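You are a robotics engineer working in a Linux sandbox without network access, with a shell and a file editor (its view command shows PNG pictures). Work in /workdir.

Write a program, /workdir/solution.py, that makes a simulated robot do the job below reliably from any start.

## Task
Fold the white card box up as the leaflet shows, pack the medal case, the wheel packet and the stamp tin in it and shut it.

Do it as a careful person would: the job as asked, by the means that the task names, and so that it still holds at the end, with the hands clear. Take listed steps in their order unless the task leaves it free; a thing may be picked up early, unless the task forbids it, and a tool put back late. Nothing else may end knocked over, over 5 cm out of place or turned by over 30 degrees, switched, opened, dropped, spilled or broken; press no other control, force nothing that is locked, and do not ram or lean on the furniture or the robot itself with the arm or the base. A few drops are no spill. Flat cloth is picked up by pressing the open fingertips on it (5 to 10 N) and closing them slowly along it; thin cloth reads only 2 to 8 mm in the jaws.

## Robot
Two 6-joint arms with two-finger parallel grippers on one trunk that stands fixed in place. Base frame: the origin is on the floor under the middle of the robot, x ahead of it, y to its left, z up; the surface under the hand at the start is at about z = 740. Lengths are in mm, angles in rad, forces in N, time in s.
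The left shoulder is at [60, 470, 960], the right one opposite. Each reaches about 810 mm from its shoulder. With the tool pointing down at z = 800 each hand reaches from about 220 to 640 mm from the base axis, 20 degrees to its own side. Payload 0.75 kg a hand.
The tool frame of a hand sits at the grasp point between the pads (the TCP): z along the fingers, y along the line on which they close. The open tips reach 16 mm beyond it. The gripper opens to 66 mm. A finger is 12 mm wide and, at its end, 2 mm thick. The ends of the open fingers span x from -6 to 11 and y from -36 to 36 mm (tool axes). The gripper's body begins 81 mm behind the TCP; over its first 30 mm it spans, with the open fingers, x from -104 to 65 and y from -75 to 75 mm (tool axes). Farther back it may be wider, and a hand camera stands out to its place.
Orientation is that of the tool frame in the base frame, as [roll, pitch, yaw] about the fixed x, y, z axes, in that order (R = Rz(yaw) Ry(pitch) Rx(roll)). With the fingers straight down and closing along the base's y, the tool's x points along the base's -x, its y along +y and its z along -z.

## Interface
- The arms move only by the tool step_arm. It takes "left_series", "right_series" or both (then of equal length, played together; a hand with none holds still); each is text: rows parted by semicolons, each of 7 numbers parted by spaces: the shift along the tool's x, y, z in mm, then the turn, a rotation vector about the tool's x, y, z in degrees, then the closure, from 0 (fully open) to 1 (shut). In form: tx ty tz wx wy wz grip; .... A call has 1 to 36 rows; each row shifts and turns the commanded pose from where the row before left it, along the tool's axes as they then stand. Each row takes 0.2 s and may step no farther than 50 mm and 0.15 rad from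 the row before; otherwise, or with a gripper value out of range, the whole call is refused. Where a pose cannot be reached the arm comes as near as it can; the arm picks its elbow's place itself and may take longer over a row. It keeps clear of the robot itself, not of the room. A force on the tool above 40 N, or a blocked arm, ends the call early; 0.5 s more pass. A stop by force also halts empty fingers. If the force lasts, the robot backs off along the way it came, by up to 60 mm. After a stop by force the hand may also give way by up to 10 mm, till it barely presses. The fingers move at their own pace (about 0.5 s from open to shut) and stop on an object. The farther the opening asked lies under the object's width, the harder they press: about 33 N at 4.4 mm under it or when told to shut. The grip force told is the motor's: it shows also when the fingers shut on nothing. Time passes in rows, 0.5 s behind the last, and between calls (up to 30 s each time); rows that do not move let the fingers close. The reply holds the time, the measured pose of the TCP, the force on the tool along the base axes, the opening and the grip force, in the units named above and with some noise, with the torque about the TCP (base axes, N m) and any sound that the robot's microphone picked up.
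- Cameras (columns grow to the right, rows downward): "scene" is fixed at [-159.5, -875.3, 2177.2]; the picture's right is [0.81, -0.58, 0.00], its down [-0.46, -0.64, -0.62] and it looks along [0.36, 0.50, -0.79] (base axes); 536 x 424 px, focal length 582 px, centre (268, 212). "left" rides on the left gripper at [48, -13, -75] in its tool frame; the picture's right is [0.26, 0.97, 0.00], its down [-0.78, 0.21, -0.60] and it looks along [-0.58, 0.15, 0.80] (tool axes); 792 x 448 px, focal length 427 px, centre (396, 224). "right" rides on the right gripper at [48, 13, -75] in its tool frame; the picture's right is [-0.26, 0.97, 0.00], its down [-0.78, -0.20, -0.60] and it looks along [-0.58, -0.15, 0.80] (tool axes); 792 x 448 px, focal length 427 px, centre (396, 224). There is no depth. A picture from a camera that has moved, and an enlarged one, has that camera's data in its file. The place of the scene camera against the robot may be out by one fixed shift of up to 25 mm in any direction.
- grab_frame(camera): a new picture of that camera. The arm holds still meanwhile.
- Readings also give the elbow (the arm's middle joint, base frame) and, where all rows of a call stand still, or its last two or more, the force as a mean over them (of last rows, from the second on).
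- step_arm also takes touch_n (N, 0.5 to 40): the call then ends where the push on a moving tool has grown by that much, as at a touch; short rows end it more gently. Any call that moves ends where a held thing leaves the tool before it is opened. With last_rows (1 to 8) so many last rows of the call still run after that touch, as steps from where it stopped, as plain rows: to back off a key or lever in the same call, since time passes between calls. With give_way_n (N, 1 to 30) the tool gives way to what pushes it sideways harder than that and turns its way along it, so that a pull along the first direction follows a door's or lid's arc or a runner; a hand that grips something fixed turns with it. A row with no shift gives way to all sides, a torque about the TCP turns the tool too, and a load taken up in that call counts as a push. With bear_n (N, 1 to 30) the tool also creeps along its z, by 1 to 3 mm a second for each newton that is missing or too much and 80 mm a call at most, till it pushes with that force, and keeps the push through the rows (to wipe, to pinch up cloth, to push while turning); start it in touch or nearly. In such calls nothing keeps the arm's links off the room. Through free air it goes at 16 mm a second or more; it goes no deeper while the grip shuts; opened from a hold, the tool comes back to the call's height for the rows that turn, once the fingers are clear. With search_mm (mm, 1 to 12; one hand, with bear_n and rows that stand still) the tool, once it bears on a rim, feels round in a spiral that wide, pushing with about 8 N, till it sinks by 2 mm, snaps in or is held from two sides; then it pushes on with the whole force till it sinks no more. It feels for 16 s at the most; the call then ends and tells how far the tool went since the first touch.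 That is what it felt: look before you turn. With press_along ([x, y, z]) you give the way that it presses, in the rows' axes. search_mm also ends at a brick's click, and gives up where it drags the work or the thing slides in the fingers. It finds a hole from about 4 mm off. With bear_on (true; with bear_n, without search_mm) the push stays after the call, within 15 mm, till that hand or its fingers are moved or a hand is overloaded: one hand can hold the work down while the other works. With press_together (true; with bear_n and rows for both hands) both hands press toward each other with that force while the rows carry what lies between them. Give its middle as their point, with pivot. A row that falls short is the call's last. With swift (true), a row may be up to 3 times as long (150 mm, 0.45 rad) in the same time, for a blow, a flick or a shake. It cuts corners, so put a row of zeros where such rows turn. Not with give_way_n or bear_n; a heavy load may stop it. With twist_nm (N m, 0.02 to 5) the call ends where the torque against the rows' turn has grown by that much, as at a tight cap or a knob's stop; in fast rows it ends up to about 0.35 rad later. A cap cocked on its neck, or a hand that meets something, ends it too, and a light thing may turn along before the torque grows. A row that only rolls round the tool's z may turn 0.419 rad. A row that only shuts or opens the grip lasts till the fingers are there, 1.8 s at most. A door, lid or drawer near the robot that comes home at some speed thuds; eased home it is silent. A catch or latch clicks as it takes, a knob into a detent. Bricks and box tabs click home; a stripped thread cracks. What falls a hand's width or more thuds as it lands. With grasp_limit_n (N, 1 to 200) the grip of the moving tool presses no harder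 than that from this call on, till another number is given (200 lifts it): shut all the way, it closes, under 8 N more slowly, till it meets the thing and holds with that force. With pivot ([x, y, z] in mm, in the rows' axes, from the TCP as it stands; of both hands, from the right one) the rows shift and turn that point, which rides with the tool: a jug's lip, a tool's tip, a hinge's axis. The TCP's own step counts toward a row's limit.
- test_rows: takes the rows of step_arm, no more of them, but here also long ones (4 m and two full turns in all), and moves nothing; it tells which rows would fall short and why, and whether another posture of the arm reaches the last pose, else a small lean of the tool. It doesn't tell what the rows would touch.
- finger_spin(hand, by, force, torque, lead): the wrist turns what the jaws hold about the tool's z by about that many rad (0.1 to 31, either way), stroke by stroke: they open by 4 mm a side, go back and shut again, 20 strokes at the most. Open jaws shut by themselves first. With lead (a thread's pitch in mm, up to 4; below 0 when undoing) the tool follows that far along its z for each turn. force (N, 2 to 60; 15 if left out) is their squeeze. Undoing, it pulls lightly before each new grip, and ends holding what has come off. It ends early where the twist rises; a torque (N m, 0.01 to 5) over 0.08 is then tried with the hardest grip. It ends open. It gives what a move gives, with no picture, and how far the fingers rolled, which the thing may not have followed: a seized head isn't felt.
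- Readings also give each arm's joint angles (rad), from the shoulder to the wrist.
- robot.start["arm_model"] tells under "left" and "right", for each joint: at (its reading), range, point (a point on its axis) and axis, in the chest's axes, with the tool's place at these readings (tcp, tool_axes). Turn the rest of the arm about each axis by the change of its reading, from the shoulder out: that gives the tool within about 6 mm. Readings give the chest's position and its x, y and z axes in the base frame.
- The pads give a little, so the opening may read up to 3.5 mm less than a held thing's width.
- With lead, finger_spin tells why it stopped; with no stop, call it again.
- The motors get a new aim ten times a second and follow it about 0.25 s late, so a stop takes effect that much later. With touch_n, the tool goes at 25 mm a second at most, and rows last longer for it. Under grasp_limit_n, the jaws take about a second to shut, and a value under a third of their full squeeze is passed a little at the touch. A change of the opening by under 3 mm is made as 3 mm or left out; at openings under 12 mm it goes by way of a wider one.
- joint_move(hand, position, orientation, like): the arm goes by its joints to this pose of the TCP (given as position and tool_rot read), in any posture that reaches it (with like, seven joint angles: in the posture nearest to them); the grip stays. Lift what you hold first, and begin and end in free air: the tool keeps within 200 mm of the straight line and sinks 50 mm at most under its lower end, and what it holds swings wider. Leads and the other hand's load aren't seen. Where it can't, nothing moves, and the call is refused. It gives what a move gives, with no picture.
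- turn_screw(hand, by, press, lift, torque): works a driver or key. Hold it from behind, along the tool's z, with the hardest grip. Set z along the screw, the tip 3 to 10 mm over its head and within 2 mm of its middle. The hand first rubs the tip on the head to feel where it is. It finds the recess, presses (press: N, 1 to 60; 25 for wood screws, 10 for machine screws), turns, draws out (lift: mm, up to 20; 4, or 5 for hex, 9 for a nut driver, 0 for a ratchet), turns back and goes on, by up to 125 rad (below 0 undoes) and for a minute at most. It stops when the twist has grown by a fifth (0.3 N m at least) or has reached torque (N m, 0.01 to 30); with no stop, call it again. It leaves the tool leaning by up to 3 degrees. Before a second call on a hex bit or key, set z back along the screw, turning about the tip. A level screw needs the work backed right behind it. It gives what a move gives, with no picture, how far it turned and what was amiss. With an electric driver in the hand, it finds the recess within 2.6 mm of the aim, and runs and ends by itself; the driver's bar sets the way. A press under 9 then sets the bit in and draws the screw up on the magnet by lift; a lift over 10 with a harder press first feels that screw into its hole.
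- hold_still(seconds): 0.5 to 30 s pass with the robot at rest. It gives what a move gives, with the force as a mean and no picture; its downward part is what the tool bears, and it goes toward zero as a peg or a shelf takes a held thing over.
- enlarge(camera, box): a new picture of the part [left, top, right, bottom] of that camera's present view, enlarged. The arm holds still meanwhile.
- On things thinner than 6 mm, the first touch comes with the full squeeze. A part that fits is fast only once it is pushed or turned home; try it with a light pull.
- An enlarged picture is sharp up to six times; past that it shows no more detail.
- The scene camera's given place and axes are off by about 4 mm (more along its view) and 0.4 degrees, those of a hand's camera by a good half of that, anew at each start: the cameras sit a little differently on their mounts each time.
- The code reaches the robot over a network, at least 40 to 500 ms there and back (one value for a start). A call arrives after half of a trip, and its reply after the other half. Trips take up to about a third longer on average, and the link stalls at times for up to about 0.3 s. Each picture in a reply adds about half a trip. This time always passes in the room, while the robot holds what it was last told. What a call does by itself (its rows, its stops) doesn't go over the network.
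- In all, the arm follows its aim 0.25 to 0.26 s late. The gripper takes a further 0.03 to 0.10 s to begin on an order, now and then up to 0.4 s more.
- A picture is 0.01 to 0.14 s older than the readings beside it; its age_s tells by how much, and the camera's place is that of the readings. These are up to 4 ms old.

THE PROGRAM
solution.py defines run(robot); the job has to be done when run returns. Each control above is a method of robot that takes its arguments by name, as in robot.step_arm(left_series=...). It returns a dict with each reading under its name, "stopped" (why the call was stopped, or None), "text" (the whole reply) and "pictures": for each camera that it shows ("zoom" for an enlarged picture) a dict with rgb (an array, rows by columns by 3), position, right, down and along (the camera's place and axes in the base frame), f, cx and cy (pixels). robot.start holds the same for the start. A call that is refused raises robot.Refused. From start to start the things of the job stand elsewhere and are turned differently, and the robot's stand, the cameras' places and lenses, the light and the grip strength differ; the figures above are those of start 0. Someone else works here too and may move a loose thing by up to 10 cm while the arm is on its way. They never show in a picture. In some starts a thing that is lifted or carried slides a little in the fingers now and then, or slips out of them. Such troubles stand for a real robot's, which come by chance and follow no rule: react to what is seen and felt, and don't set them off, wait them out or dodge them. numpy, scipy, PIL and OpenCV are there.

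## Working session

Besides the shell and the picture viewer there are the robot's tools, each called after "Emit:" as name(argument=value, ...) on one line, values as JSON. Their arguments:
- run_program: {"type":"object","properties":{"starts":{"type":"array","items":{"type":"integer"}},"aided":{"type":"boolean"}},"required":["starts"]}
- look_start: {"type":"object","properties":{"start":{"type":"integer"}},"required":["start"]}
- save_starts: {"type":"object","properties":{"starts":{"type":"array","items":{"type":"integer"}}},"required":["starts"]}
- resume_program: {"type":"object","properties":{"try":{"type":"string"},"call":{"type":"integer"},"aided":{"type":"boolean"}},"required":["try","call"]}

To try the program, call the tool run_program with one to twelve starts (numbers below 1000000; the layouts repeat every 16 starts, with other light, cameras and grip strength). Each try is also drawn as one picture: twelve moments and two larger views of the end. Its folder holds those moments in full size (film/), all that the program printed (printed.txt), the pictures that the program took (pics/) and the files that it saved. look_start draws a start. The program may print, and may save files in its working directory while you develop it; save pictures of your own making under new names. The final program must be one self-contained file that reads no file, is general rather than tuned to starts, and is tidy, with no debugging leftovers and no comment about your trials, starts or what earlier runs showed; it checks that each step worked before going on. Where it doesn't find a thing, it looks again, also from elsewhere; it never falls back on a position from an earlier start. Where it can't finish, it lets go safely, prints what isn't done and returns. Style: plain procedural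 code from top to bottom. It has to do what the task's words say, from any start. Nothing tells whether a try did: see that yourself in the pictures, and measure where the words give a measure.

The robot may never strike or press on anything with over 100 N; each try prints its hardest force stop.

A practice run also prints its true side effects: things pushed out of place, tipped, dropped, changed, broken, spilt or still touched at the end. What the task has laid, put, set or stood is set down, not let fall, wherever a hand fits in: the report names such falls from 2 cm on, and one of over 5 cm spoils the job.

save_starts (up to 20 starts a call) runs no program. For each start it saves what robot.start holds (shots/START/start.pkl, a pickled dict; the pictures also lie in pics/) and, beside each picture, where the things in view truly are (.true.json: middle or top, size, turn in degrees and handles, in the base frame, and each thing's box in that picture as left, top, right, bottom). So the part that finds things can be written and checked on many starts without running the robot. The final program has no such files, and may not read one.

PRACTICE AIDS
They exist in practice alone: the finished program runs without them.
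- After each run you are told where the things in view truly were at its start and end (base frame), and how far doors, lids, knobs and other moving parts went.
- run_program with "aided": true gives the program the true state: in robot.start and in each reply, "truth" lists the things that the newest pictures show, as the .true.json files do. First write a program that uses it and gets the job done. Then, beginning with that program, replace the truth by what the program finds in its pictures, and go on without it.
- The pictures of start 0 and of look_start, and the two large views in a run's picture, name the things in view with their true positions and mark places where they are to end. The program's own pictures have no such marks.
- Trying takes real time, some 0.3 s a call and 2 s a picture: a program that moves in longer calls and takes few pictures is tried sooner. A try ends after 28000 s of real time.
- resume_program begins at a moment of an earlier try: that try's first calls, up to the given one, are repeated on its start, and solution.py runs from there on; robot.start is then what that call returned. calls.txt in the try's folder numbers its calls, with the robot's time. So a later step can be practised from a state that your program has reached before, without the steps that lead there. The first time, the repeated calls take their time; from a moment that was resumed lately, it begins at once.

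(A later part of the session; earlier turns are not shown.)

View /workdir/pics/s.png

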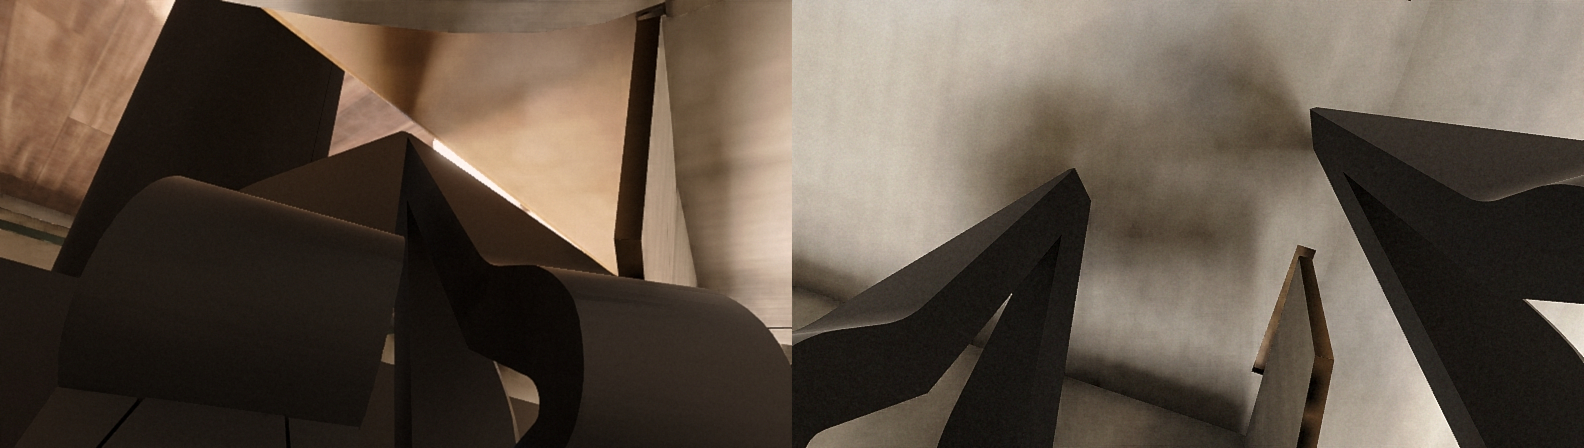

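```bash
cd /workdir; python3 - <<'E'
p='src/h_skills.py'
s=open(p).read()
old="""    place = np.maximum(Q @ vec(*spot, -CARD / 2 - depth.max()) + t, [-np.inf, -np.inf, 6])
"""
new="""    place = np.maximum(Q @ vec(*spot, -CARD / 2 - depth.max()) + t, [-np.inf, -np.inf, 6 - np.min(SHUT @ T[2])])
"""
assert old in s
open(p,'w').write(s.replace(old,new))
E
cat tool/dry.py | cut -c1-260
```

```text
"""dry.py LAYOUT...: kinematic run of solution.py (built with dbg) with an ideal card"""
import sys,runpy,numpy as np,json,pickle,os,glob
from scipy.spatial.transform import Rotation as Ro
os.makedirs('/tmp/dry',exist_ok=True); os.chdir('/tmp/dry')
for lay in sys.argv[1:]:
    g=runpy.run_path('/tmp/dry_solution.py'); G=g['run'].__globals__; state=G['state']; G['DBG'].update(cheat=True,echo=True)
    start=pickle.load(open('/workdir/shots/%s/start.pkl'%lay,'rb'))
    class Fake:
        class Refused(Exception): pass
        def __init__(s):
            s.start=start; s.t=0; s.calls=s.pics=0; s.pose={h:[np.array(start[h+'_position']),Ro.from_euler('xyz',start[h+'_tool_rot']).as_matrix(),66] for h in('left','right')}; s.held=1.7; s.first=True
        def rep(s):
            r={'clock':s.t,'stopped':None,'text':'click'}; s.calls+=1
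            for h,(p,R,o) in s.pose.items():
                if h in state['aim']: q=state['aim'][h]
                else: q=G['inverse'](h,p,R,strict=False)
                r.update({h+'_position':list(p),h+'_tool_rot':list(Ro.from_matrix(R).as_euler('xyz')),h+'_opening':max(o,s.held),h+'_joint angles':list(np.insert(G['inverse'](h,p,R,like=q,strict=False),2,0))})
            return r
        def hold_still(s,seconds): s.t+=seconds; return s.rep()
        def joint_move(s,**k): return s.rep()
        def step_arm(s,**k):
            for h in('left','right'):
                if h+'_series' in k:
                    rows=np.array([[float(v) for v in r.split()] for r in k[h+'_series'].split(';')])
                    assert len(rows)<=36 and np.linalg.norm(rows[:,:3],axis=1).max()<=50 and np.radians(np.linalg.norm(rows[:,3:6],axis=1)).max()<=.15,('refused',np.abs(rows).max(0))
                    q=s.aims[h]; s.pose[h]=[*G['forward'](h,q-G['joint_error'](q,state['errors'][h])),66*(1-rows[-1,6])]
            s.t+=.2*len(rows)+.5
            return s.rep()
        def grab_frame(s,camera,box=None):
            s.pics+=1
            p=start['pictures'][camera] if s.first else {'rgb':np.zeros((20,20,3),'u1'),'position':[0,0,2000],'right':[1,0,0],'down':[0,-1,0],'along':[0,0,-1],'f':500,'cx':10,'cy':10}
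            return {'pictures':{camera:p,'zoom':p}}
        enlarge=grab_frame
    F=Fake(); F.aims={}
    def rows_for(hand,path,f=G['rows_for']): F.aims[hand]=path[-1][0]; return f(hand,path)
    G['rows_for']=rows_for
    def survey():
        saved=[f for f in glob.glob('/workdir/runs/*/state_1.pkl') if int(f.split('start')[1].split('/')[0])%16==int(lay)]
        if saved:
            d=pickle.load(open(sorted(saved)[-1],'rb')); state.update({k:d[k] for k in('box','goods','leaflet','table','way','lid hand','front hand')}); state['wheel side']=1; F.first=False; return
        T={t['name']:t for f in glob.glob('/workdir/shots/%s/pics/*.true.json'%lay) for t in json.load(open(f))['things']}
        b=T['white card box']; state['box']=np.array([*b['centre'][:2],np.radians(b['yaw'])])
        for k,n in enumerate(G['GOODS']): t=T.get(n,{'centre':[400+60*k,-500+1000*(k==0)],'yaw':0}); state['goods'][n]=np.array([*t['centre'][:2],740,np.radians(t['yaw'])])
        views=[G['take_view']('scene')]; F.first=False
        state['leaflet']=G['find_leaflet'](views); gr=G['table_grid'](4.)[::5,::5].reshape(-1,3)-[0,0,3]; state['table']=gr[(gr[:,0]>330)&(gr[:,0]<700)&(abs(gr[:,1]-state["box"][1])<600)]
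        state['wheel side']=1; state['way']=np.sign(np.cos(state['box'][2])); state['lid hand'],state['front hand']=G['HANDS'][::int(state['way'])]
        print('leaflet',[l[1] for l in state['leaflet']])
    if 'STATE' in G: F.first=False; F.start={}
    else: G['survey']=survey
    G['seek_good']=lambda *a,**k:None; G['find_good']=lambda *a,**k:(None,0)
    def held(name,w):
        f=G[name]
        def h(*a):
            keep=F.held; F.held=w(*a)
            try: return f(*a)
            finally: F.held=keep
        G[name]=h
    held('move_good',lambda n,goal:(print(' (%s->%s)'%(n,goal[:2].round()),end=''),G['GOODS'][n][1]-1)[1]); held('tuck_front',lambda k:8.5); held('carry_box',lambda k:1.7)
    print('=== layout',lay); g['run'](F); print('calls',F.calls,'pics',F.pics)
```

```bash
cd /workdir/tool; ./mk.py lib; cat > t_lay.py <<'E'
from vis import *
import glob
for lay in range(16):
    saved=[f for f in glob.glob('/workdir/runs/*/state_1.pkl') if int(f.split('start')[1].split('/')[0])%16==lay]
    d=pickle.load(open(sorted(saved)[-1],'rb')); b=d['box']; L=d['leaflet'][0]; a=np.arctan2(-L[0][0,1],L[0][1,1])
    R=rot_z(a); mid=box_frame(b)[1]+box_frame(b)[0]@vec(0,68,0)
    loc=lambda p:np.round((p[:3]-L[1])@R)[:2].astype(int)
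    print(lay,'leaflet',np.round(L[1][:2]).astype(int),round(np.degrees(a)),'| mid',np.round(mid[:2]).astype(int),'in leaflet frame',loc(mid),round(np.degrees(wrap(b[2]-a))),*[loc(g) for g in d['goods'].values()],'edge',round(((d['table']-L[1])@R)[:,0].min()-80), 'minx',round(min(g[0] for g in d['goods'].values())))
E
./py t_lay.py
```

```text
0 leaflet [676 108] 6 | mid [420 -19] in leaflet frame [-268 -100] 13 [-282  303] [-181 -424] [-291 -441] edge -548 minx 364
1 leaflet [692 152] 8 | mid [503 254] in leaflet frame [-173  128] 0 [-304  380] [-156 -403] [-296 -279] edge -470 minx 338
2 leaflet [664  56] 4 | mid [421 -21] in leaflet frame [-247  -60] -12 [-196  331] [-123 -354] [-285 -353] edge -492 minx 405
3 leaflet [644 -96] -12 | mid [445 -32] in leaflet frame [-208   21] 7 [-296 -281] [-98 342] [-135 -333] edge -501 minx 296
4 leaflet [708  44] 22 | mid [380  86] in leaflet frame [-289  162] 6 [-128  502] [-280 -221] [-388 -142] edge -621 minx 401
5 leaflet [636 176] 10 | mid [375 181] in leaflet frame [-256   51] 24 [-138  308] [-324 -372] [-411 -293] edge -528 minx 282
6 leaflet [ 664 -152] 2 | mid [425 -12] in leaflet frame [-234  148] -6 [-237  453] [-179 -312] [-338 -193] edge -494 minx 333
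7 leaflet [ 684 -156] 4 | mid [433 -63] in leaflet frame [-244  110] -169 [-222  449] [-280 -191] [-381 -174] edge -515 minx 316
8 leaflet [704  36] -14 | mid [517 131] in leaflet frame [-204   47] -11 [-207  439] [-351 -216] [-288 -306] edge -628 minx 311
9 leaflet [652 -96] -8 | mid [413  -5] in leaflet frame [-250   57] -149 [-394  384] [-143 -300] [-351 -162] edge -509 minx 281
10 leaflet [564 -72] -22 | mid [ 324 -108] in leaflet frame [-209 -123] 31 [-282  234] [  56 -389] [-120 -449] edge -521 minx 285
11 leaflet [604 -72] 10 | mid [371 -69] in leaflet frame [-229   44] -26 [-44 348] [ -39 -281] [-324 -323] edge -471 minx 341
12 leaflet [560 -40] -10 | mid [360 -55] in leaflet frame [-194  -50] 11 [-192 -528] [-192  283] [-198 -426] edge -430 minx 279
13 leaflet [620   4] 0 | mid [ 372 -101] in leaflet frame [-248 -105] 6 [ -94 -357] [-350  357] [-176 -457] edge -460 minx 270
14 leaflet [ 616 -260] 4 | mid [413 -56] in leaflet frame [-189  217] 18 [-205 -131] [-36 642] [-343  -60] edge -470 minx 278
15 leaflet [624 -32] 12 | mid [395  74] in leaflet frame [-202  151] 8 [-121 -284] [-238  485] [-217 -209] edge -485 minx 291
```

```bash
cd /workdir/tool; cat > t_tab.py <<'E'
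from vis import *
import glob
tiles=[]
for lay in range(16):
    saved=[f for f in glob.glob('/workdir/runs/*/survey.pkl') if int(f.split('start')[1].split('/')[0])%16==lay and os.path.exists(f.replace('survey','state_1'))]
    f=sorted(saved)[-1]; d=pickle.load(open(f.replace('survey','state_1'),'rb')); state.update(d)
    vs=[unslim(v) for v in pickle.load(open(f,'rb'))['views']]
    im=np.dstack([table_map(vs,[v['rgb'][...,c] for v in vs]) for c in range(3)]).clip(0,255).astype('u1').copy()
    for p in find_table(vs): cv2.circle(im,(int((p[1]+760)/4),int((p[0]-60)/4)),0,(0,0,255),-1)
    im=im[::-1,::-1].copy(); cv2.putText(im,f.split('/')[-2],(3,14),0,.45,(255,0,0)); tiles.append(im)
out(np.vstack([np.hstack(tiles[k:k+4]) for k in range(0,16,4)]))
E
sed -i '1a import os' t_tab.py; ./py t_tab.py
```

```text
(no output)
```

View /workdir/pics/s.png

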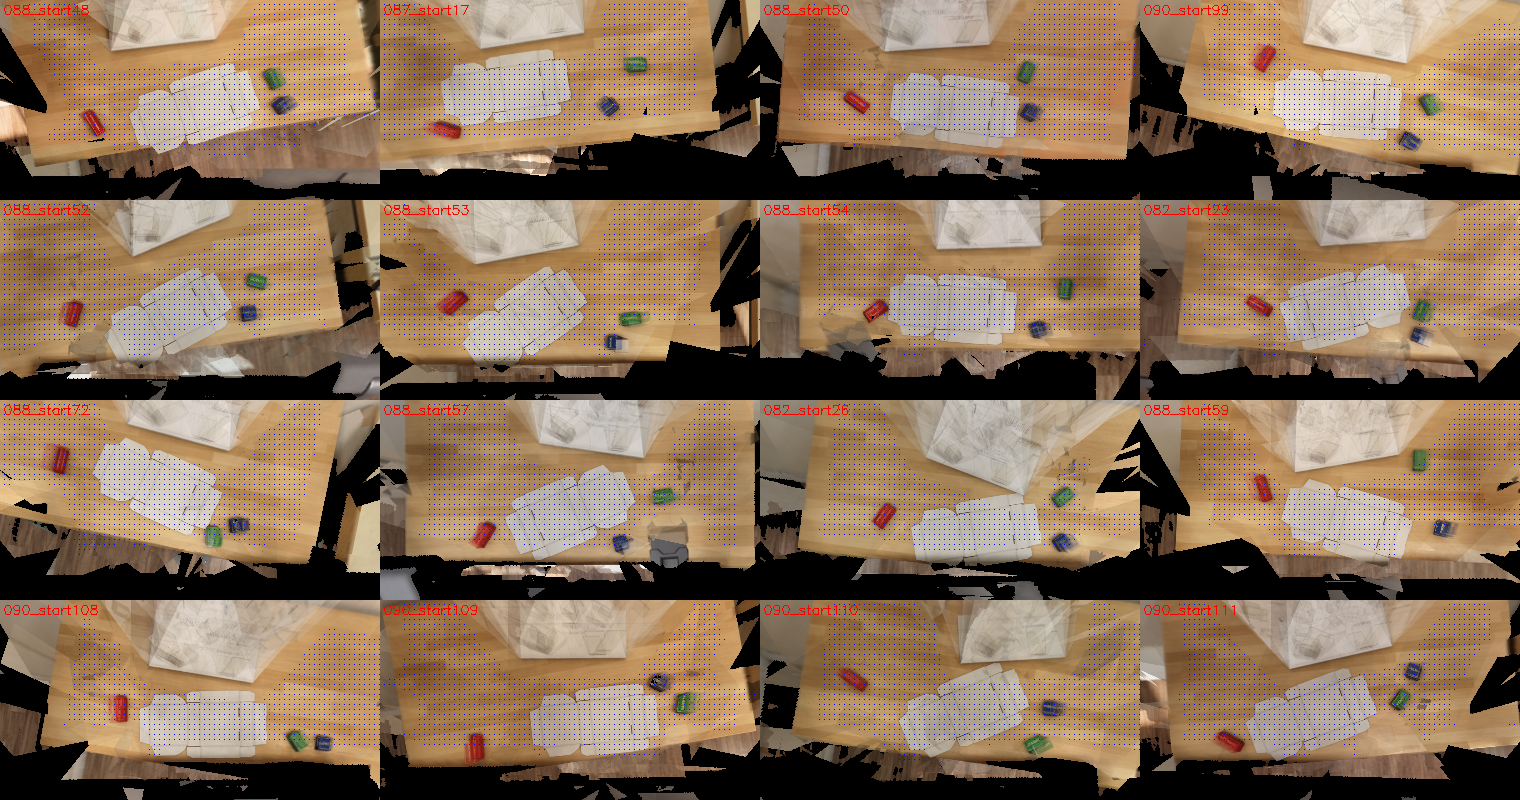

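```bash
cd /workdir/tool; cat > t_tab2.py <<'E'
import os,sys
from vis import *
import glob
def bare(view):
    grid=table_grid(4.0)
    h,s,v=cv2.split(cv2.cvtColor(view['rgb']/255,cv2.COLOR_RGB2HSV))
    return h,s,v
tiles=[]
for r in ('088_start48','088_start72','088_start52','082_start23'):
    f='/workdir/runs/%s/survey.pkl'%r; d=pickle.load(open(f.replace('survey','state_1'),'rb')); state.update(d)
    vs=[unslim(v) for v in pickle.load(open(f,'rb'))['views']]
    row=[]
    for fn in (lambda v:(bare(v)[0]-10)*7,lambda v:bare(v)[1]*400,lambda v:(v['rgb'][...,1]-v['rgb'][...,2])/(v['rgb'][...,0]+5)*700):
        row.append(np.dstack([table_map(vs,[fn(v).clip(0,255) for v in vs])]*3).clip(0,255).astype('u1')[::-1,::-1])
    tiles.append(np.hstack(row))
out(np.vstack(tiles))
E
./py t_tab2.py
```

```text
(no output)
```

View /workdir/pics/s.png

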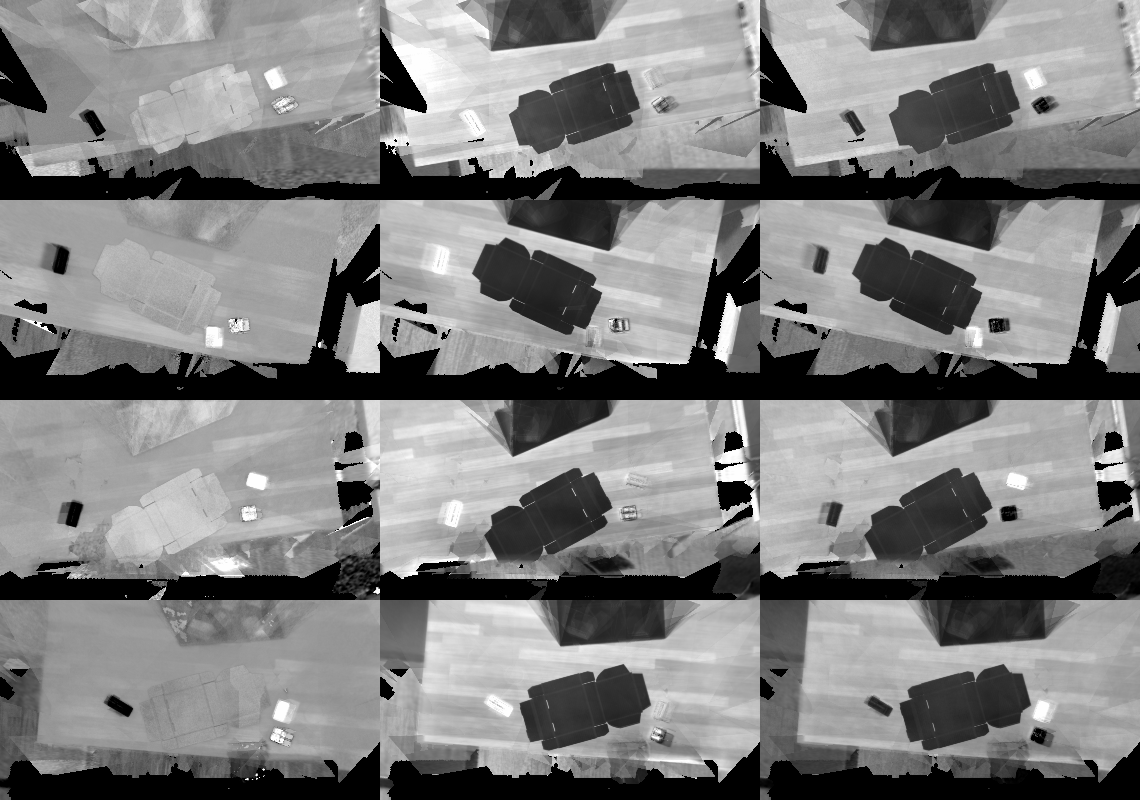

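```bash
cd /workdir; python3 - <<'E'
p='src/d_room.py'
s=open(p).read()
old='''def find_table(views):
    """Points on the table that are well away from its edges and from strange things."""
    grid = table_grid(4.0)
    points = grid.reshape(-1, 3)
    table = table_map(views, [coloured(view, 32, 12, 0.33) for view in views]).ravel() > 0.6
'''
new='''def bare_table(view):
    """The pixels that show the table's wood, which is yellower than that of the floor."""
    red, green, blue = cv2.split(view['rgb'])
    yellow, wooden = (green - blue) / (red + 5), coloured(view, 32, 12, 0.33) * view['clear'] > 0
    return wooden & (yellow > 0.8 * np.percentile(np.append(yellow[wooden], 0.3), 60))


def find_table(views):
    """Points on the table that are well away from its edges and from strange things."""
    grid = table_grid(4.0)
    points = grid.reshape(-1, 3)
    table = table_map(views, [bare_table(view) for view in views]).ravel() > 0.6
'''
assert old in s
open(p,'w').write(s.replace(old,new))
E
cd tool; ./mk.py lib; cat > t_tab.py <<'E'
import os,sys
from vis import *
import glob
tiles=[]
fs=sorted([f for f in glob.glob('/workdir/runs/*/survey.pkl') if os.path.exists(f.replace('survey','state_1'))],key=lambda f:int(f.split('start')[1].split('/')[0])%16)
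fs=list({f.split('start')[1].split('/')[0]:f for f in fs}.values()); print(len(fs))
for f in fs:
    d=pickle.load(open(f.replace('survey','state_1'),'rb')); state.update(d)
    try:
        vs=[unslim(v) for v in pickle.load(open(f,'rb'))['views']]
        im=np.dstack([table_map(vs,[v['rgb'][...,c] for v in vs]) for c in range(3)]).clip(0,255).astype('u1').copy()
    except Exception as e: print(f,e); continue
    m=np.zeros(im.shape[:2],'u1')
    for p in find_table(vs): cv2.circle(m,(int((p[1]+760)/4),int((p[0]-60)/4)),0,1,-1)
    m=cv2.morphologyEx(m,cv2.MORPH_CLOSE,np.ones((5,5))); im[m>0]=im[m>0]*.55+(0,0,110)
    im=cv2.resize(im[::-1,::-1],None,fx=.75,fy=.75,interpolation=cv2.INTER_AREA); cv2.putText(im,f.split('/')[-2][9:],(3,14),0,.45,(255,0,0)); tiles.append(im)
tiles+=[tiles[0]*0]*(-len(tiles)%6)
out(np.vstack([np.hstack(tiles[k:k+6]) for k in range(0,len(tiles),6)]))
E
./py t_tab.py
```

```text
49
```

View /workdir/pics/s.png

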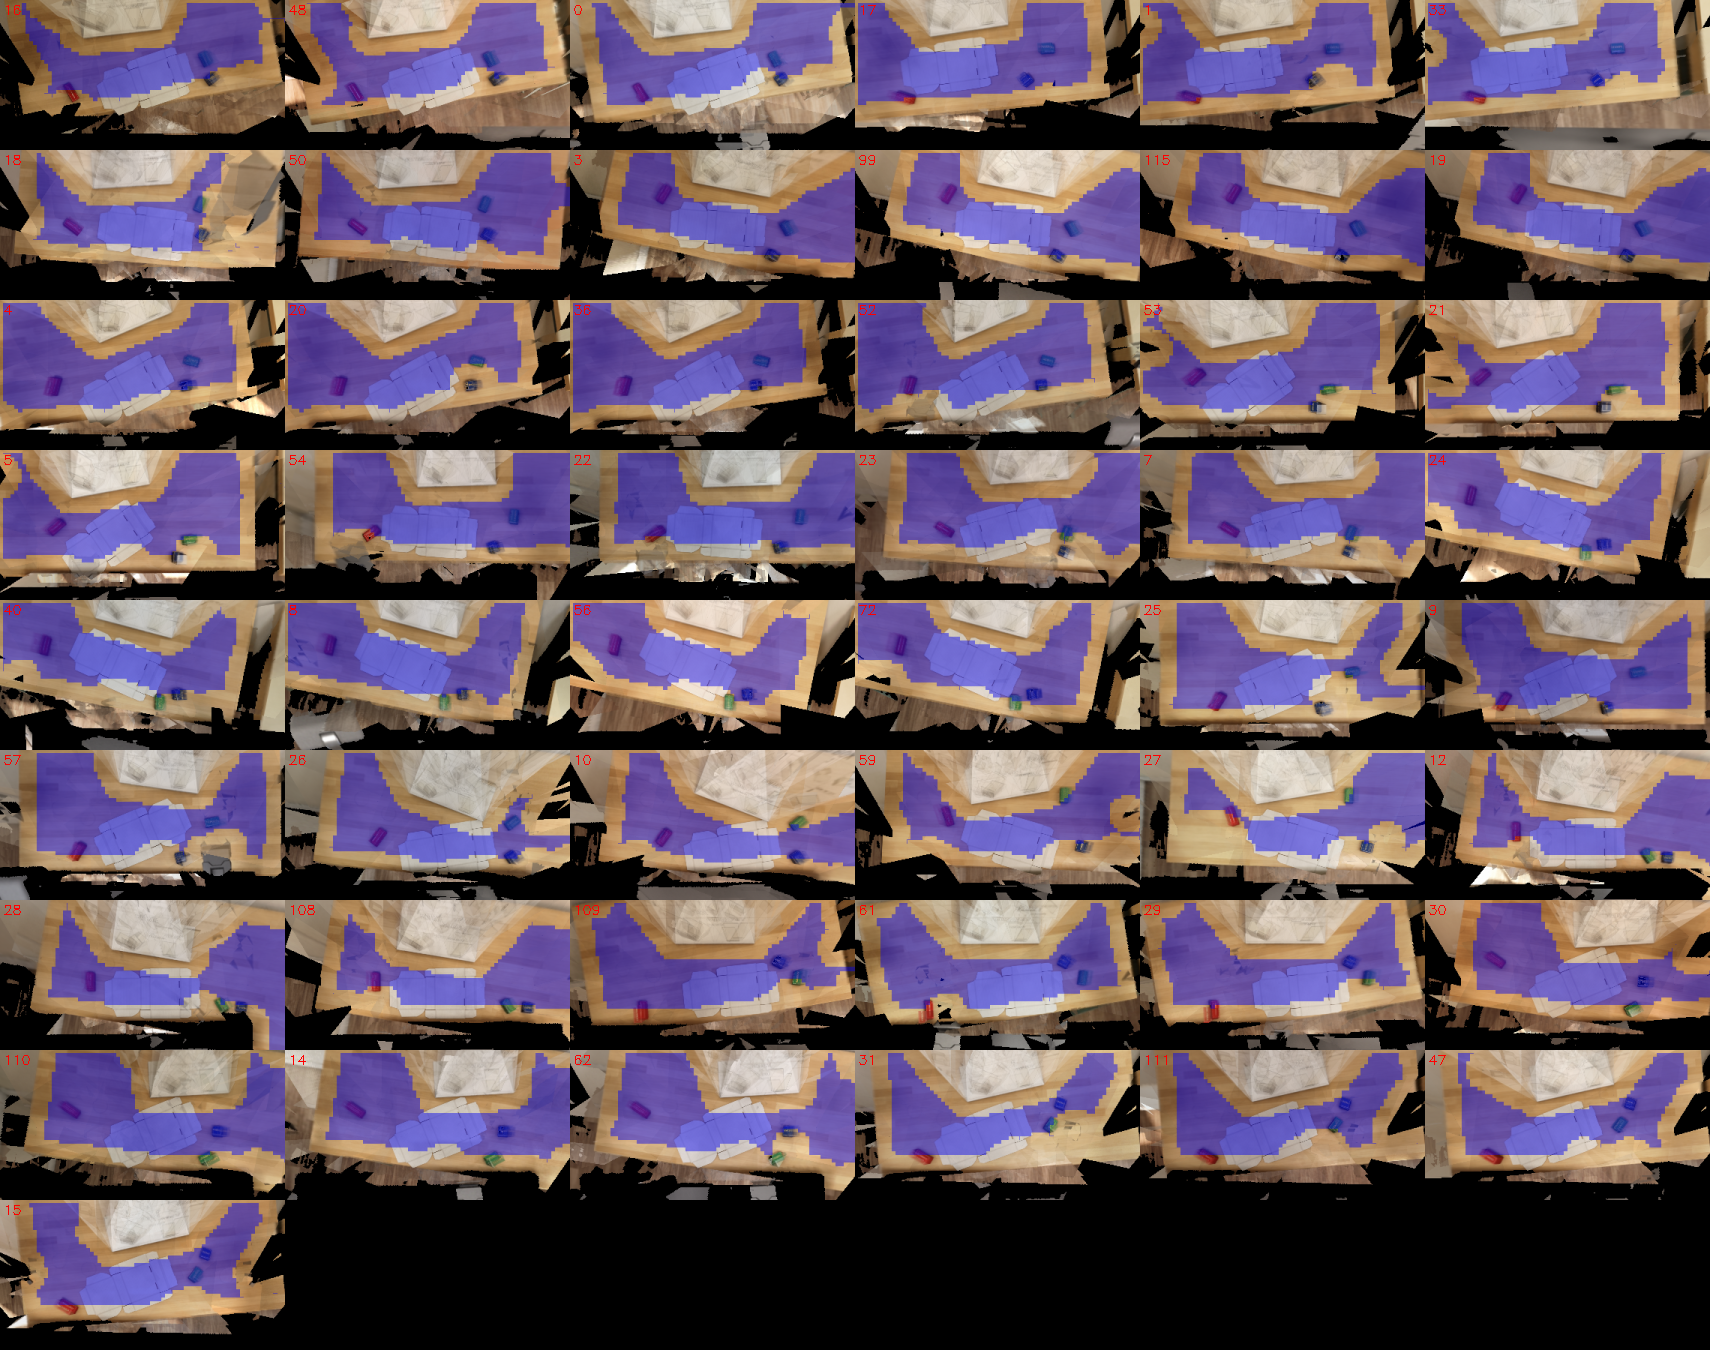

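```bash
cd /workdir; python3 - <<'E'
p='src/d_room.py'
s=open(p).read()
i=s.index('def bare_table(view):')
new='''def yellow_wood(view):
    """The pixels that surely show the table's wood, which is yellower than that of the floor."""
    red, green, blue = cv2.split(view['rgb'])
    yellow, wooden = (green - blue) / (red + 5), coloured(view, *WOOD) * view['clear'] > 0
    return wooden & (yellow > 0.8 * np.percentile(np.append(yellow[wooden], 0.3), 60))


def find_table(views):
    """Points on the table that are well away from its edges and from strange things."""
    grid = table_grid(4.0)
    points = grid.reshape(-1, 3)
    covered = card_gaps(points, state['box']) < 10
    for place in state['goods'].values():
        covered |= np.linalg.norm(points - place[:3], axis=1) < 75
    votes = table_map(views, [yellow_wood(view) for view in views]).ravel() - 0.4
    votes *= ~covered & (np.abs(points[:, 1]) < 560)
    behind_edge = max((depth > edge for depth in (points @ level(angle) for angle in range(-30, 31, 2))
                       for edge in range(120, 400, 5)), key=lambda behind: votes[behind].sum())
    table = behind_edge & (covered | (table_map(views, [coloured(view, *WOOD) for view in views]).ravel() > 0.6))
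    table = cv2.morphologyEx(table.reshape(grid.shape[:2]).astype('u1'), cv2.MORPH_CLOSE, np.ones((5, 5)))
    inside = cv2.distanceTransform(table, cv2.DIST_L2, 3) * 4 > 80
    return grid[::5, ::5][inside[::5, ::5]] - CARD * UP
'''
s=s[:i]+new
old="'medal case': (232, 36, 0.22)}\n"
assert old in s
s=s.replace(old,old+"WOOD = (32, 12, 0.33)\n")
open(p,'w').write(s)
E
cd tool; ./mk.py lib; time ./py t_tab.py
```

```text
49
real	0m44.948s
user	0m43.734s
sys	0m1.718s
```

View /workdir/pics/s.png

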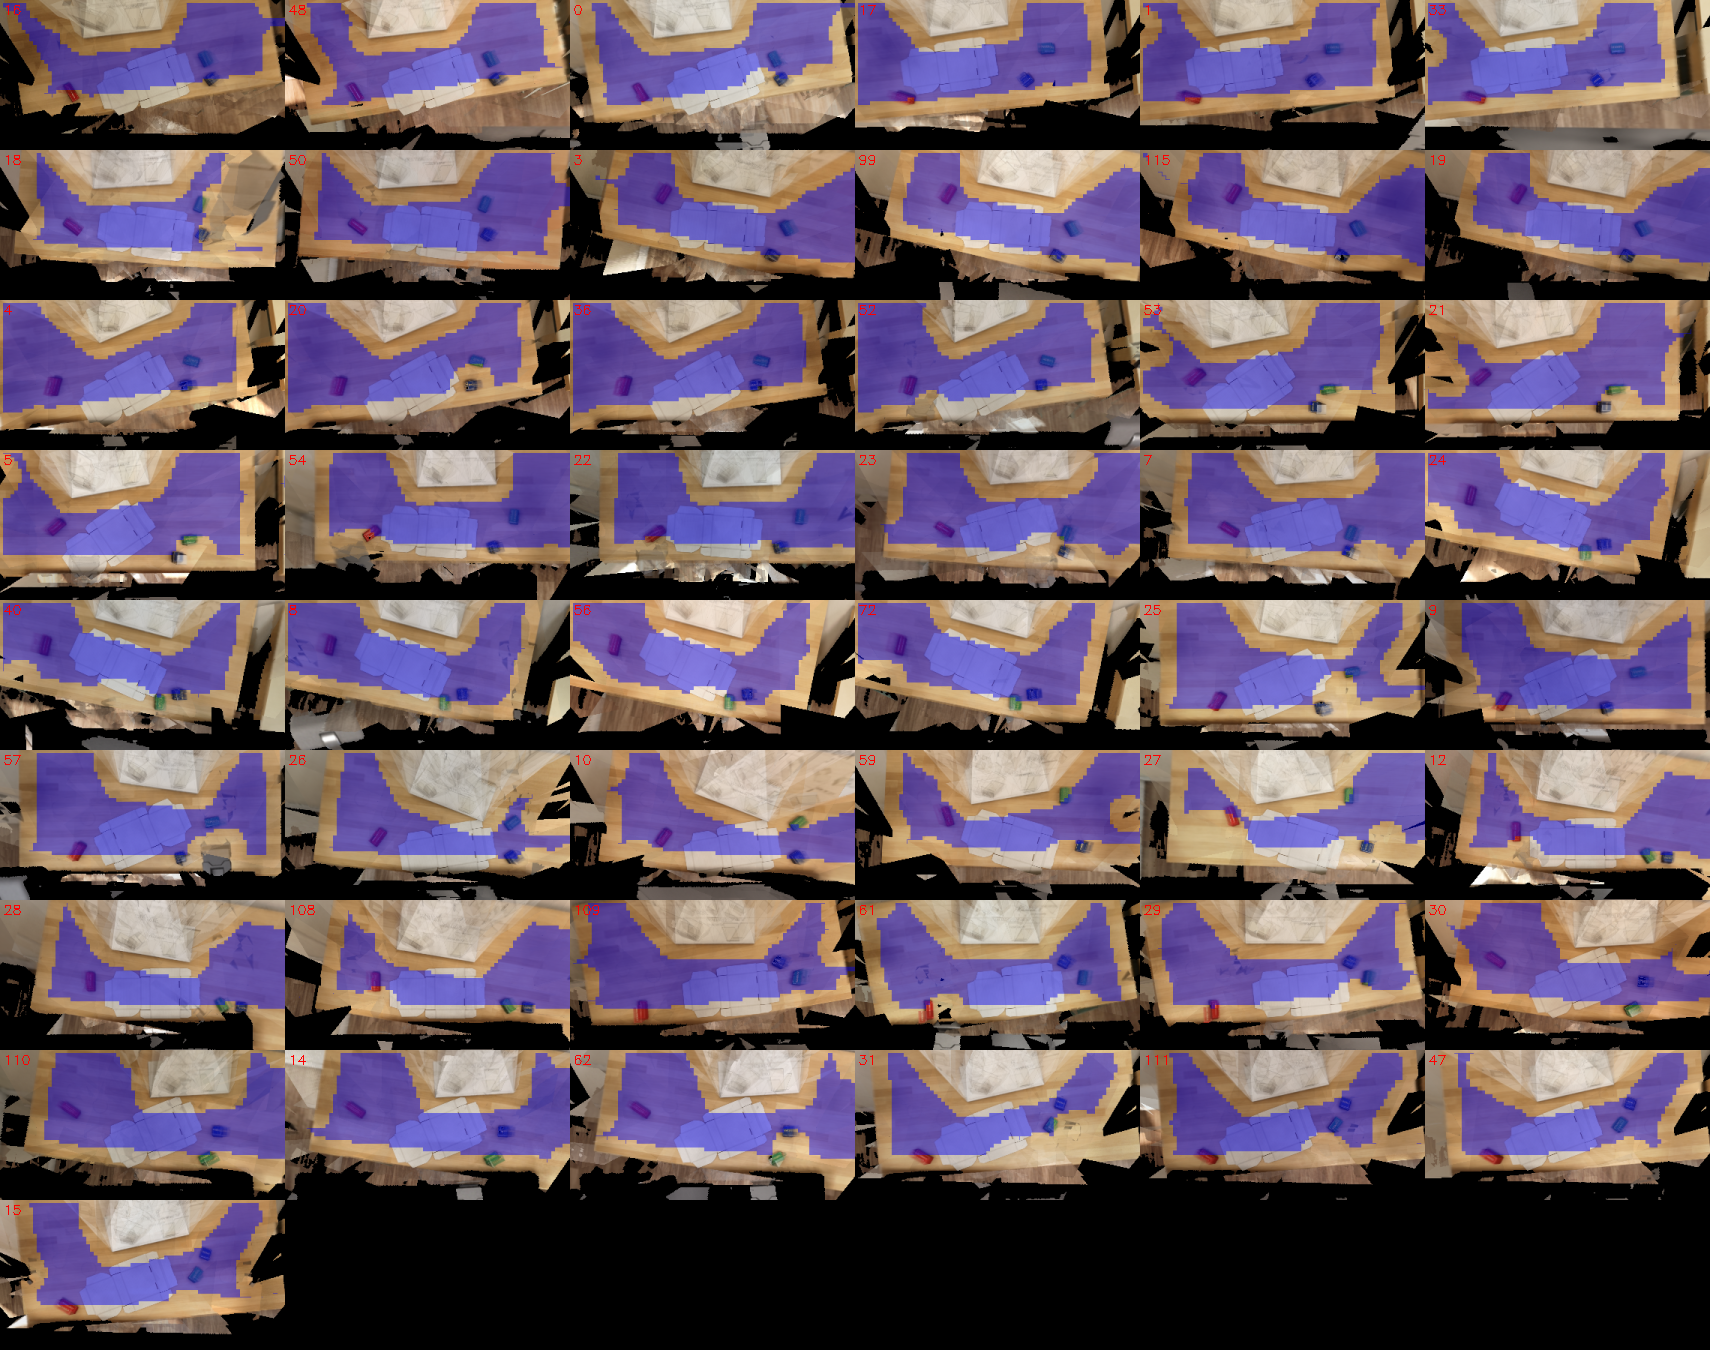

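```bash
cd /workdir; sed -i 's/^WOOD = (32, 12, 0.33)/WOOD = (36, 17, 0.3)/' src/d_room.py; cd tool; ./mk.py lib; cat > t_tab3.py <<'E'
import os,sys
from vis import *
import glob
fs=sorted([f for f in glob.glob('/workdir/runs/*/survey.pkl') if os.path.exists(f.replace('survey','state_1'))],key=lambda f:int(f.split('start')[1].split('/')[0])%16)
fs=list({f.split('start')[1].split('/')[0]:f for f in fs}.values()); os.makedirs('/tmp/st',exist_ok=True)
for f in fs:
    d=pickle.load(open(f.replace('survey','state_1'),'rb')); state.update(d)
    vs=[unslim(v) for v in pickle.load(open(f,'rb'))['views']]
    a=len(work_places()),len(state['table']); state['table']=T=find_table(vs); n=f.split('start')[1].split('/')[0]
    pickle.dump({k:state[k] for k in('box','goods','leaflet','table','way','lid hand','front hand')},open('/tmp/st/%s.pkl'%n,'wb'))
    print('%s:%d>%d,%d>%d,e%s'%(n,a[0],len(work_places()),a[1]//100,len(T)//100,'/'.join('%d'%T[abs(T[:,1]-y)<25][:,0].min(initial=999) for y in(-400,0,400))),end='  ')
E
./py t_tab3.py
```

```text
16:182>154,13>10,e440/380/380  48:182>153,13>10,e440/380/300  0:144>156,10>10,e440/380/300  17:188>188,12>11,e400/360/320  1:192>192,12>11,e400/360/340  33:195>180,12>11,e420/380/340  18:170>170,7>7,e680/340/360  50:172>172,12>11,e320/340/360  3:151>137,11>11,e300/360/440  99:149>139,11>11,e300/360/440  115:152>140,11>11,e300/360/440  19:147>138,11>11,e300/360/440  4:174>170,14>12,e400/360/300  20:127>121,12>11,e400/360/300  36:172>170,13>12,e400/360/300  52:179>176,13>12,e400/360/340  53:151>151,11>11,e380/300/280  21:150>150,11>11,e300/280/280  5:149>149,12>12,e300/300/300  54:173>173,12>12,e340/360/440  22:174>174,12>12,e340/360/360  23:174>187,13>13,e340/320/360  7:196>196,13>13,e300/320/360  24:203>198,12>11,e380/340/400  40:158>186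,10>10,e380/360/420  8:203>196,12>11,e300/340/420  56:194>194,11>10,e380/380/400  72:203>196,12>10,e300/340/420  25:134>143,11>11,e300/280/280  9:155>155,12>11,e280/280/300  57:155>155,12>11,e420/300/300  26:41>41,8>8,e280/300/320  10:36>36,8>8,e280/300/380  59:71>71,10>9,e360/320/380  27:55>73,8>9,e380/340/480  12:32>32,9>9,e300/300/340  28:42>42,10>9,e300/300/320  108:34>36,9>9,e300/300/360  109:96>96,12>12,e360/300/280  61:96>96,11>11,e360/300/280  29:114>114,11>11,e360/320/280  30:131>131,11>10,e300/320/360  110:131>131,12>12,e320/320/360  14:131>131,12>12,e300/320/360  62:132>132,11>12,e300/320/360  31:83>84,8>9,e360/300/300  111:85>90,9>9,e340/320/300  47:94>94,9>9,e360/320/300  15:95>96,10>10,e340/300/300  
```

```bash
cd /workdir/tool; cat > gen.py <<'E'
"""gen.py N: synthetic layouts -> /tmp/st/sK.pkl"""
import sys
from vis import *
for k in range(int(sys.argv[1])):
    r=np.random.default_rng(k); U=r.uniform
    state.update(folds={n:0. for n in NAMES[1:]+['tilt']},goods={})
    while 1:
        ta=np.radians(U(-13,13)); edge=U(195,295); n=level(np.degrees(ta)); la=ta+np.radians(U(-16,16))
        foot=vec(edge+U(350,450),U(-220,180),TABLE); leaf=[(rot_z(la)@rot_y(.5),foot,vec(0,-208,0),vec(160,208,340))]
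        yaw=wrap(ta+np.radians(U(-30,30))+np.pi*(U()<.3)); mid=vec(U(320,520),U(-200,260),TABLE)
        box=vec(*(mid-rot_z(yaw)@vec(0,68,0))[:2],yaw); state['box']=box
        lg=lambda P:gaps(P,leaf[0][0][None],foot[None],*leaf[0][2:])[:,0]
        if (rim(box)@n).min()<edge-15 or rim(box)[:,0].min()<175 or lg(rim(box)).min()<5: continue
        goods={}; s=r.choice([1,1,-1])
        for name in GOODS:
            for _ in range(200):
                p=vec(U(235,620),U(150,540)*s*(1 if name=='wheel packet' else -1),TABLE,U(-3,3)); c=good_corners(name,p)
                if (c@n).min()>edge+8 and card_gaps(c,box).min()>20 and lg(c).min()>40 and all(np.linalg.norm(p[:2]-o[:2])>103 for o in goods.values()) and np.linalg.norm(p[:2]-mid[:2])<520: goods[name]=p; break
        if len(goods)==3: break
    g=table_grid(4.)[::5,::5].reshape(-1,3)-[0,0,3]; g=g[(g@n>edge+80)&(abs(g[:,1])<620)&((((g-foot)@rot_z(la))[:,0]<-80)|(abs(((g-foot)@rot_z(la))[:,1])>330))]
    way=np.sign(np.cos(yaw))
    pickle.dump({'box':box,'goods':goods,'leaflet':leaf,'table':g,'way':way,'lid hand':HANDS[::int(way)][0],'front hand':HANDS[::int(way)][1]},open('/tmp/st/s%d.pkl'%k,'wb'))
E
./py gen.py 80; python3 - <<'E'
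s=open('dry.py').read()
s=s.replace("'/workdir/shots/%s/start.pkl'%lay,","'/workdir/shots/%s/start.pkl'%(lay if lay.isdigit() else 0),")
s=s.replace("        saved=[f for f in glob.glob('/workdir/runs/*/state_1.pkl') if int(f.split('start')[1].split('/')[0])%16==int(lay)]","        saved=[f for f in glob.glob('/workdir/runs/*/state_1.pkl') if int(f.split('start')[1].split('/')[0])%16==int(lay)] if lay.isdigit() else ['/tmp/st/%s.pkl'%lay.lstrip('t')]")
s=s.replace("'front hand')}); state['wheel side']=1;","'front hand')}); state['wheel side']=np.sign(state['goods']['wheel packet'][1]);")
open('dry.py','w').write(s)
E
cat > ds.sh <<'E'
#!/bin/bash
cd /workdir/tool
./dr.sh "$@" > /tmp/ds.txt
python3 - <<'P'
import re
for l in open('/tmp/ds.txt'):
    c=[int(x) for x in re.findall(r'\[c(\d+)',l)]; n=re.findall(r'layout (\w+?)#',l+'#')
    bad=re.findall(r'(?:Trying|Stopped|Traceback|\w+Error)[^#*\[]{0,110}',l)
    print('%s c%d *%d%s'%(n[0] if n else l[:20],max(c,default=0),l.count('*'),'' if 'calls' in l else ' CUT'),*dict.fromkeys(bad),end='\n' if bad else ' | ')
P
E
chmod +x ds.sh; time ./ds.sh $(for k in $(seq 0 29); do echo s$k; done)
```

```text
s0 c13 *4 | s1 c13 *4 | s2 c12 *3 | s3 c13 *4 | s4 c13 *7 | s5 c12 *5 | s6 c12 *5 | s7 c12 *4 | s8 c13 *4 | s9 c12 *6 | s10 c13 *5 | s11 c13 *4 | s12 c19 *4 | s13 c13 *6 | s14 c13 *4 | s15 c13 *4 | s16 c18 *7 | s17 c12 *4 | s18 c12 *4 | s19 c12 *4 | s20 c6 *2 Trying to: the right hand cannot reach  Stopped: could not. Not done: folding the box, packing the goods, shutting the box.end real 2calls 166 pics 22

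s21 c12 *6 | s22 c34 *2 Trying to: the left hand cannot reach  Stopped: could not. Not done: folding the box, packing the goods, shutting the box.end real 2calls 166 pics 22

s23 c12 *5 | s24 c12 *5 | s25 c13 *5 | s26 c12 *5 | s27 c19 *4 | s28 c12 *5 | s29 c13 *3 | 
real	6m8.687s
user	10m47.466s
sys	0m2.849s
```

```bash
cd /workdir/tool; for s in s20 s22; do head -5 /tmp/d_$s.txt | cut -c1-200; grep -m3 -A1 "in crease_lid" /tmp/d_$s.txt | cut -c1-160 | head -3; python3 -c "
import pickle,numpy as np;d=pickle.load(open('/tmp/st/$s.pkl','rb'));print(d['box'].round(2),d['leaflet'][0][1].round())"; done; sed -n 1,72p ../src/i_job.py; sed -n '/^def arrange/,$p' ../src/h_skills.py
```

```text
=== layout s20
#1 clear_way t=0  (wheel packet->[ 440. -360.]) (stamp tin->[380. 440.])#2 lift the lid off the table t=52  [c4]Trying to lift the lid off the table: the right hand cannot reach [385.  78. 888.].
  > x=553 y=177 yaw=149
 [c6]Trying to lift the lid off the table: the right hand cannot reach [385.  78. 888.].
  > 
[552.71 177.3    2.59] [643. -56. 740.]
=== layout s22
#1 clear_way t=0  (wheel packet->[400. 360.]) (stamp tin->[ 340. -440.])#2 lift the lid off the table t=49  [c32 from 32, 2 plans 0s]Trying to lift the lid off the table: the left hand cannot reach [ 
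  > x=517 y=-238 yaw=26
 [c34 from 34, 2 plans 0s]Trying to lift the lid off the table: the left hand cannot reach [ 353. -109.  881.].
  > 
[ 5.1697e+02 -2.3757e+02  4.5000e-01] [630. -36. 740.]


# ---------------------------------------------------------------- folding the box

SIGNS = {'+': 1, '-': -1}
LID_SPOTS = [(0, 190), (30, 190), (-30, 190)]
BASE_SPOTS = [(0, 0), (0, 30), (0, -30), (30, 0), (-30, 0)]


def pry_lid(attempt):
    """Lift the flat lid by pressing a pad against the edge of a wing, and crease it so that it stays off the table."""
    hand, force, top = state['lid hand'], min(10.0 + 1.5 * attempt, 14.0), 68

    def pose(option, angle, out=0.0, height=0.0, inward=0.0, upward=0.0):
        side, T = option
        Q, t = panel_frames({'lid': angle})['lid']
        normal = vec(0.367 * side, 0.93, 0)
        return pad_at(t + Q @ (vec(100 * side, 269.3, -CARD / 2) + out * normal) + height * UP, T, -normal, 30.0,
                      Q @ (upward * UP - inward * normal))

    def plan(side):
        if near_trunk(state['box']):
            return (np.inf,)
        normal = vec(0.367 * side, 0.93, 0)
        along = np.cross(UP, normal)
        Q = rot(np.radians(6) * along)
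        options = [(0.1 * abs(tilt) + (2 if side == state['way'] * (-1) ** attempt else 0),
                    (side, axes(Q @ lean(tilt, along), roll * Q @ normal)))
                   for tilt in range(-20, 21, 10) for roll in (1, -1)]
        return plan_pair(hand, options, lambda each: [(pose(each, angle), [card_shape({'lid': min(angle, 55)}, NAMES)])
                                                      for angle in (0, 30, 55)], [(33 * side, 108)], [90])

    _, option, hold = arrange(lambda: cheapest(plan(side) for side in (1, -1)))
    travel(hand, pose(option, 0, 10, 90))
    move(hand, pose(option, 0, 10, 12))
    trim(hand)
    press(other_hand(hand), hold, 15)
    move(hand, pose(option, 0, 10), pose(option, 0, 10, upward=-6), step=3)
    # A tip that drags on the table jams, so it comes up to the edge just above where it has felt the table.
    felt = miss(hand)[2]
    move(hand, pose(option, 0, 12, 12), pose(option, 0, 8, felt + 1), pose(option, 0, -2, felt + 1), step=2)
    move_both({hand: [pose(option, 0, 0, felt, inward, -5) for inward in (2, force)],
               **braced(0.5 * force * vec(0.367 * option[0], 0.93, 0))}, step=3)
    move(hand, *[pose(option, angle, inward=force * min(1, 1.6 - angle / 65), upward=min(angle / 15, 1.3))
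                 for angle in (0, 0, 2, 4, 7, 10, *np.linspace(15, top, 9))], step=4)
    wait(20)
    move_both({hand: [pose(option, 0.7 * top, inward=3), pose(option, 0.6 * top, 10), pose(option, 0.6 * top, 25, 40)],
               **braced(NO_PUSH)}, step=4)
    state['folds']['lid'] = 31.0
    unpress()


def crease_lid(attempt):
    """Make the lid stand higher than it does."""
    if not can_carry():
        return pry_lid(attempt)
    top = np.clip(state['folds']['lid'] / 0.6 + 42, 70, 100)
    course = [{}, {'back': 0, 'lid': top, 'flap': state['folds']['flap'] + 5}]
    hand, grip, hold = arrange(lambda: plan_pinch(state['lid hand'], 'flap', [(0, (0, 305), -90)], course, 40,
                                                  [(0, 108), (0, 55)]))
    pinch(hand, grip, 40)
    press(other_hand(hand), hold)
    lead(hand, grip, course[1:])
    wait(20)
    lead(hand, grip, [{'lid': sprung(top) - 5}])
    release(hand, 40)
    unpress()


def rock(hold):
    """Press the creased lid flat, which tips the rest of the blank up so that its panels can be pinched."""
    press(state['lid hand'], hold, 16, 60)
def arrange(plan):
    """Make a plan, which gives its cost first; where that is high, first move the box to where it is lower."""
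    best = plan()
    for _ in range(2 if can_carry() else 4):
        goal = better_place(plan, best[0] - 6) if best[0] > EASY else None
        if goal is None:
            break
        shift_box(goal)
        best = plan()
    if best[0] == np.inf:
        raise Trouble('the hands cannot get at the card')
    return best[1:]
```

```bash
cd /workdir; python3 - <<'E'
p='src/i_job.py'
s=open(p).read()
old="""                   for tilt in range(-20, 21, 10) for roll in (1, -1)]
        return plan_pair(hand, options, lambda each: [(pose(each, angle), [card_shape({'lid': min(angle, 55)}, NAMES)])
"""
new="""                   for tilt in range(-20, 21, 10) for roll in (1, -1)]
        options = [each for each in options if inverse(hand, *pose(each[1], top + 2)[:2]) is not None]
        return plan_pair(hand, options, lambda each: [(pose(each, angle), [card_shape({'lid': angle}, NAMES)])
"""
assert old in s
open(p,'w').write(s.replace(old,new))
p='tool/dry.py'
s=open(p).read()
old="    print('=== layout',lay)"
new="""    if not lay.isdigit():
        rr=np.random.default_rng(int(lay[1:]))
        def noisy(goal,f=G['carry_box']): f(goal); state['box']=state['box']+rr.normal(0,[4,4,.025])
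        G['carry_box']=noisy
    print('=== layout',lay)"""
open(p,'w').write(s.replace(old,new))
E
cd tool; time ./ds.sh s20 s22 $(for k in $(seq 30 65); do echo s$k; done)
```

```text
s20 c12 *7 | s22 c0 *2 Trying to: the hands cannot get at the card. x=517 y=-238 yaw=26  Trying to: the hands cannot get at the card.  Trying to: the hands cannot get at the card. Stopped: could not. Not done: folding the box, packing the goods, shutt
s30 c15 *5 | s31 c16 *7 | s32 c13 *7 | s33 c12 *5 | s34 c13 *5 | s35 c14 *5 | s36 c32 *7 | s37 c11 *4 | s38 c12 *4 | s39 c13 *5 | s40 c13 *3 | s41 c12 *6 | s42 c12 *5 | s43 c13 *5 | s44 c14 *7 | s45 c13 *3 | s46 c14 *3 | s47 c14 *5 | s48 c12 *6 | s49 c12 *4 | s50 c22 *5 | s51 c14 *7 | s52 c12 *3 | s53 c13 *5 | s54 c14 *4 | s55 c12 *6 | s56 c14 *5 | s57 c14 *5 | s58 c12 *6 | s59 c14 *4 | s60 c13 *4 | s61 c12 *6 | s62 c12 *5 | s63 c14 *4 | s64 c14 *5 | s65 c13 *4 | 
real	7m1.930s
user	13m40.338s
sys	0m3.340s
```

```bash
cd /workdir/tool; sed -n '/^def better_place/,/^def arrange/p' ../src/h_skills.py; cat > t_s.py <<'E'
from vis import *
state.update(pickle.load(open('/tmp/st/s22.pkl','rb')),folds={n:0. for n in NAMES[1:]+['tilt']})
L=state['leaflet'][0]; print(np.degrees(np.arctan2(-L[0][0,1],L[0][1,1])),L[1]); T=state['table']
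print([T[abs(T[:,1]-y)<25][:,0].min() for y in(-400,0,400)]); print(np.round(work_places(False)), len(work_places()))
E
./py t_s.py
```

```text
def better_place(plan, bound):
    """A place for the box at which a plan costs less than bound, or None."""
    here, goal = state['box'], None
    for k, place in enumerate(work_places(can_carry())[:120]):
        if bound < EASY - 6 + 0.1 * k:
            break
        state['box'] = place
        cost = plan()[0] + 0.05 * k
        state['box'] = here
        if cost < bound and (not can_carry() or plan_carry(place)):
            goal, bound = place, cost
    return goal


def arrange(plan):
-16.641112254405098 [630.25 -36.27 740.  ]
[np.float64(280.0), np.float64(300.0), np.float64(320.0)]
[[435.  90.   0.]] 116
```

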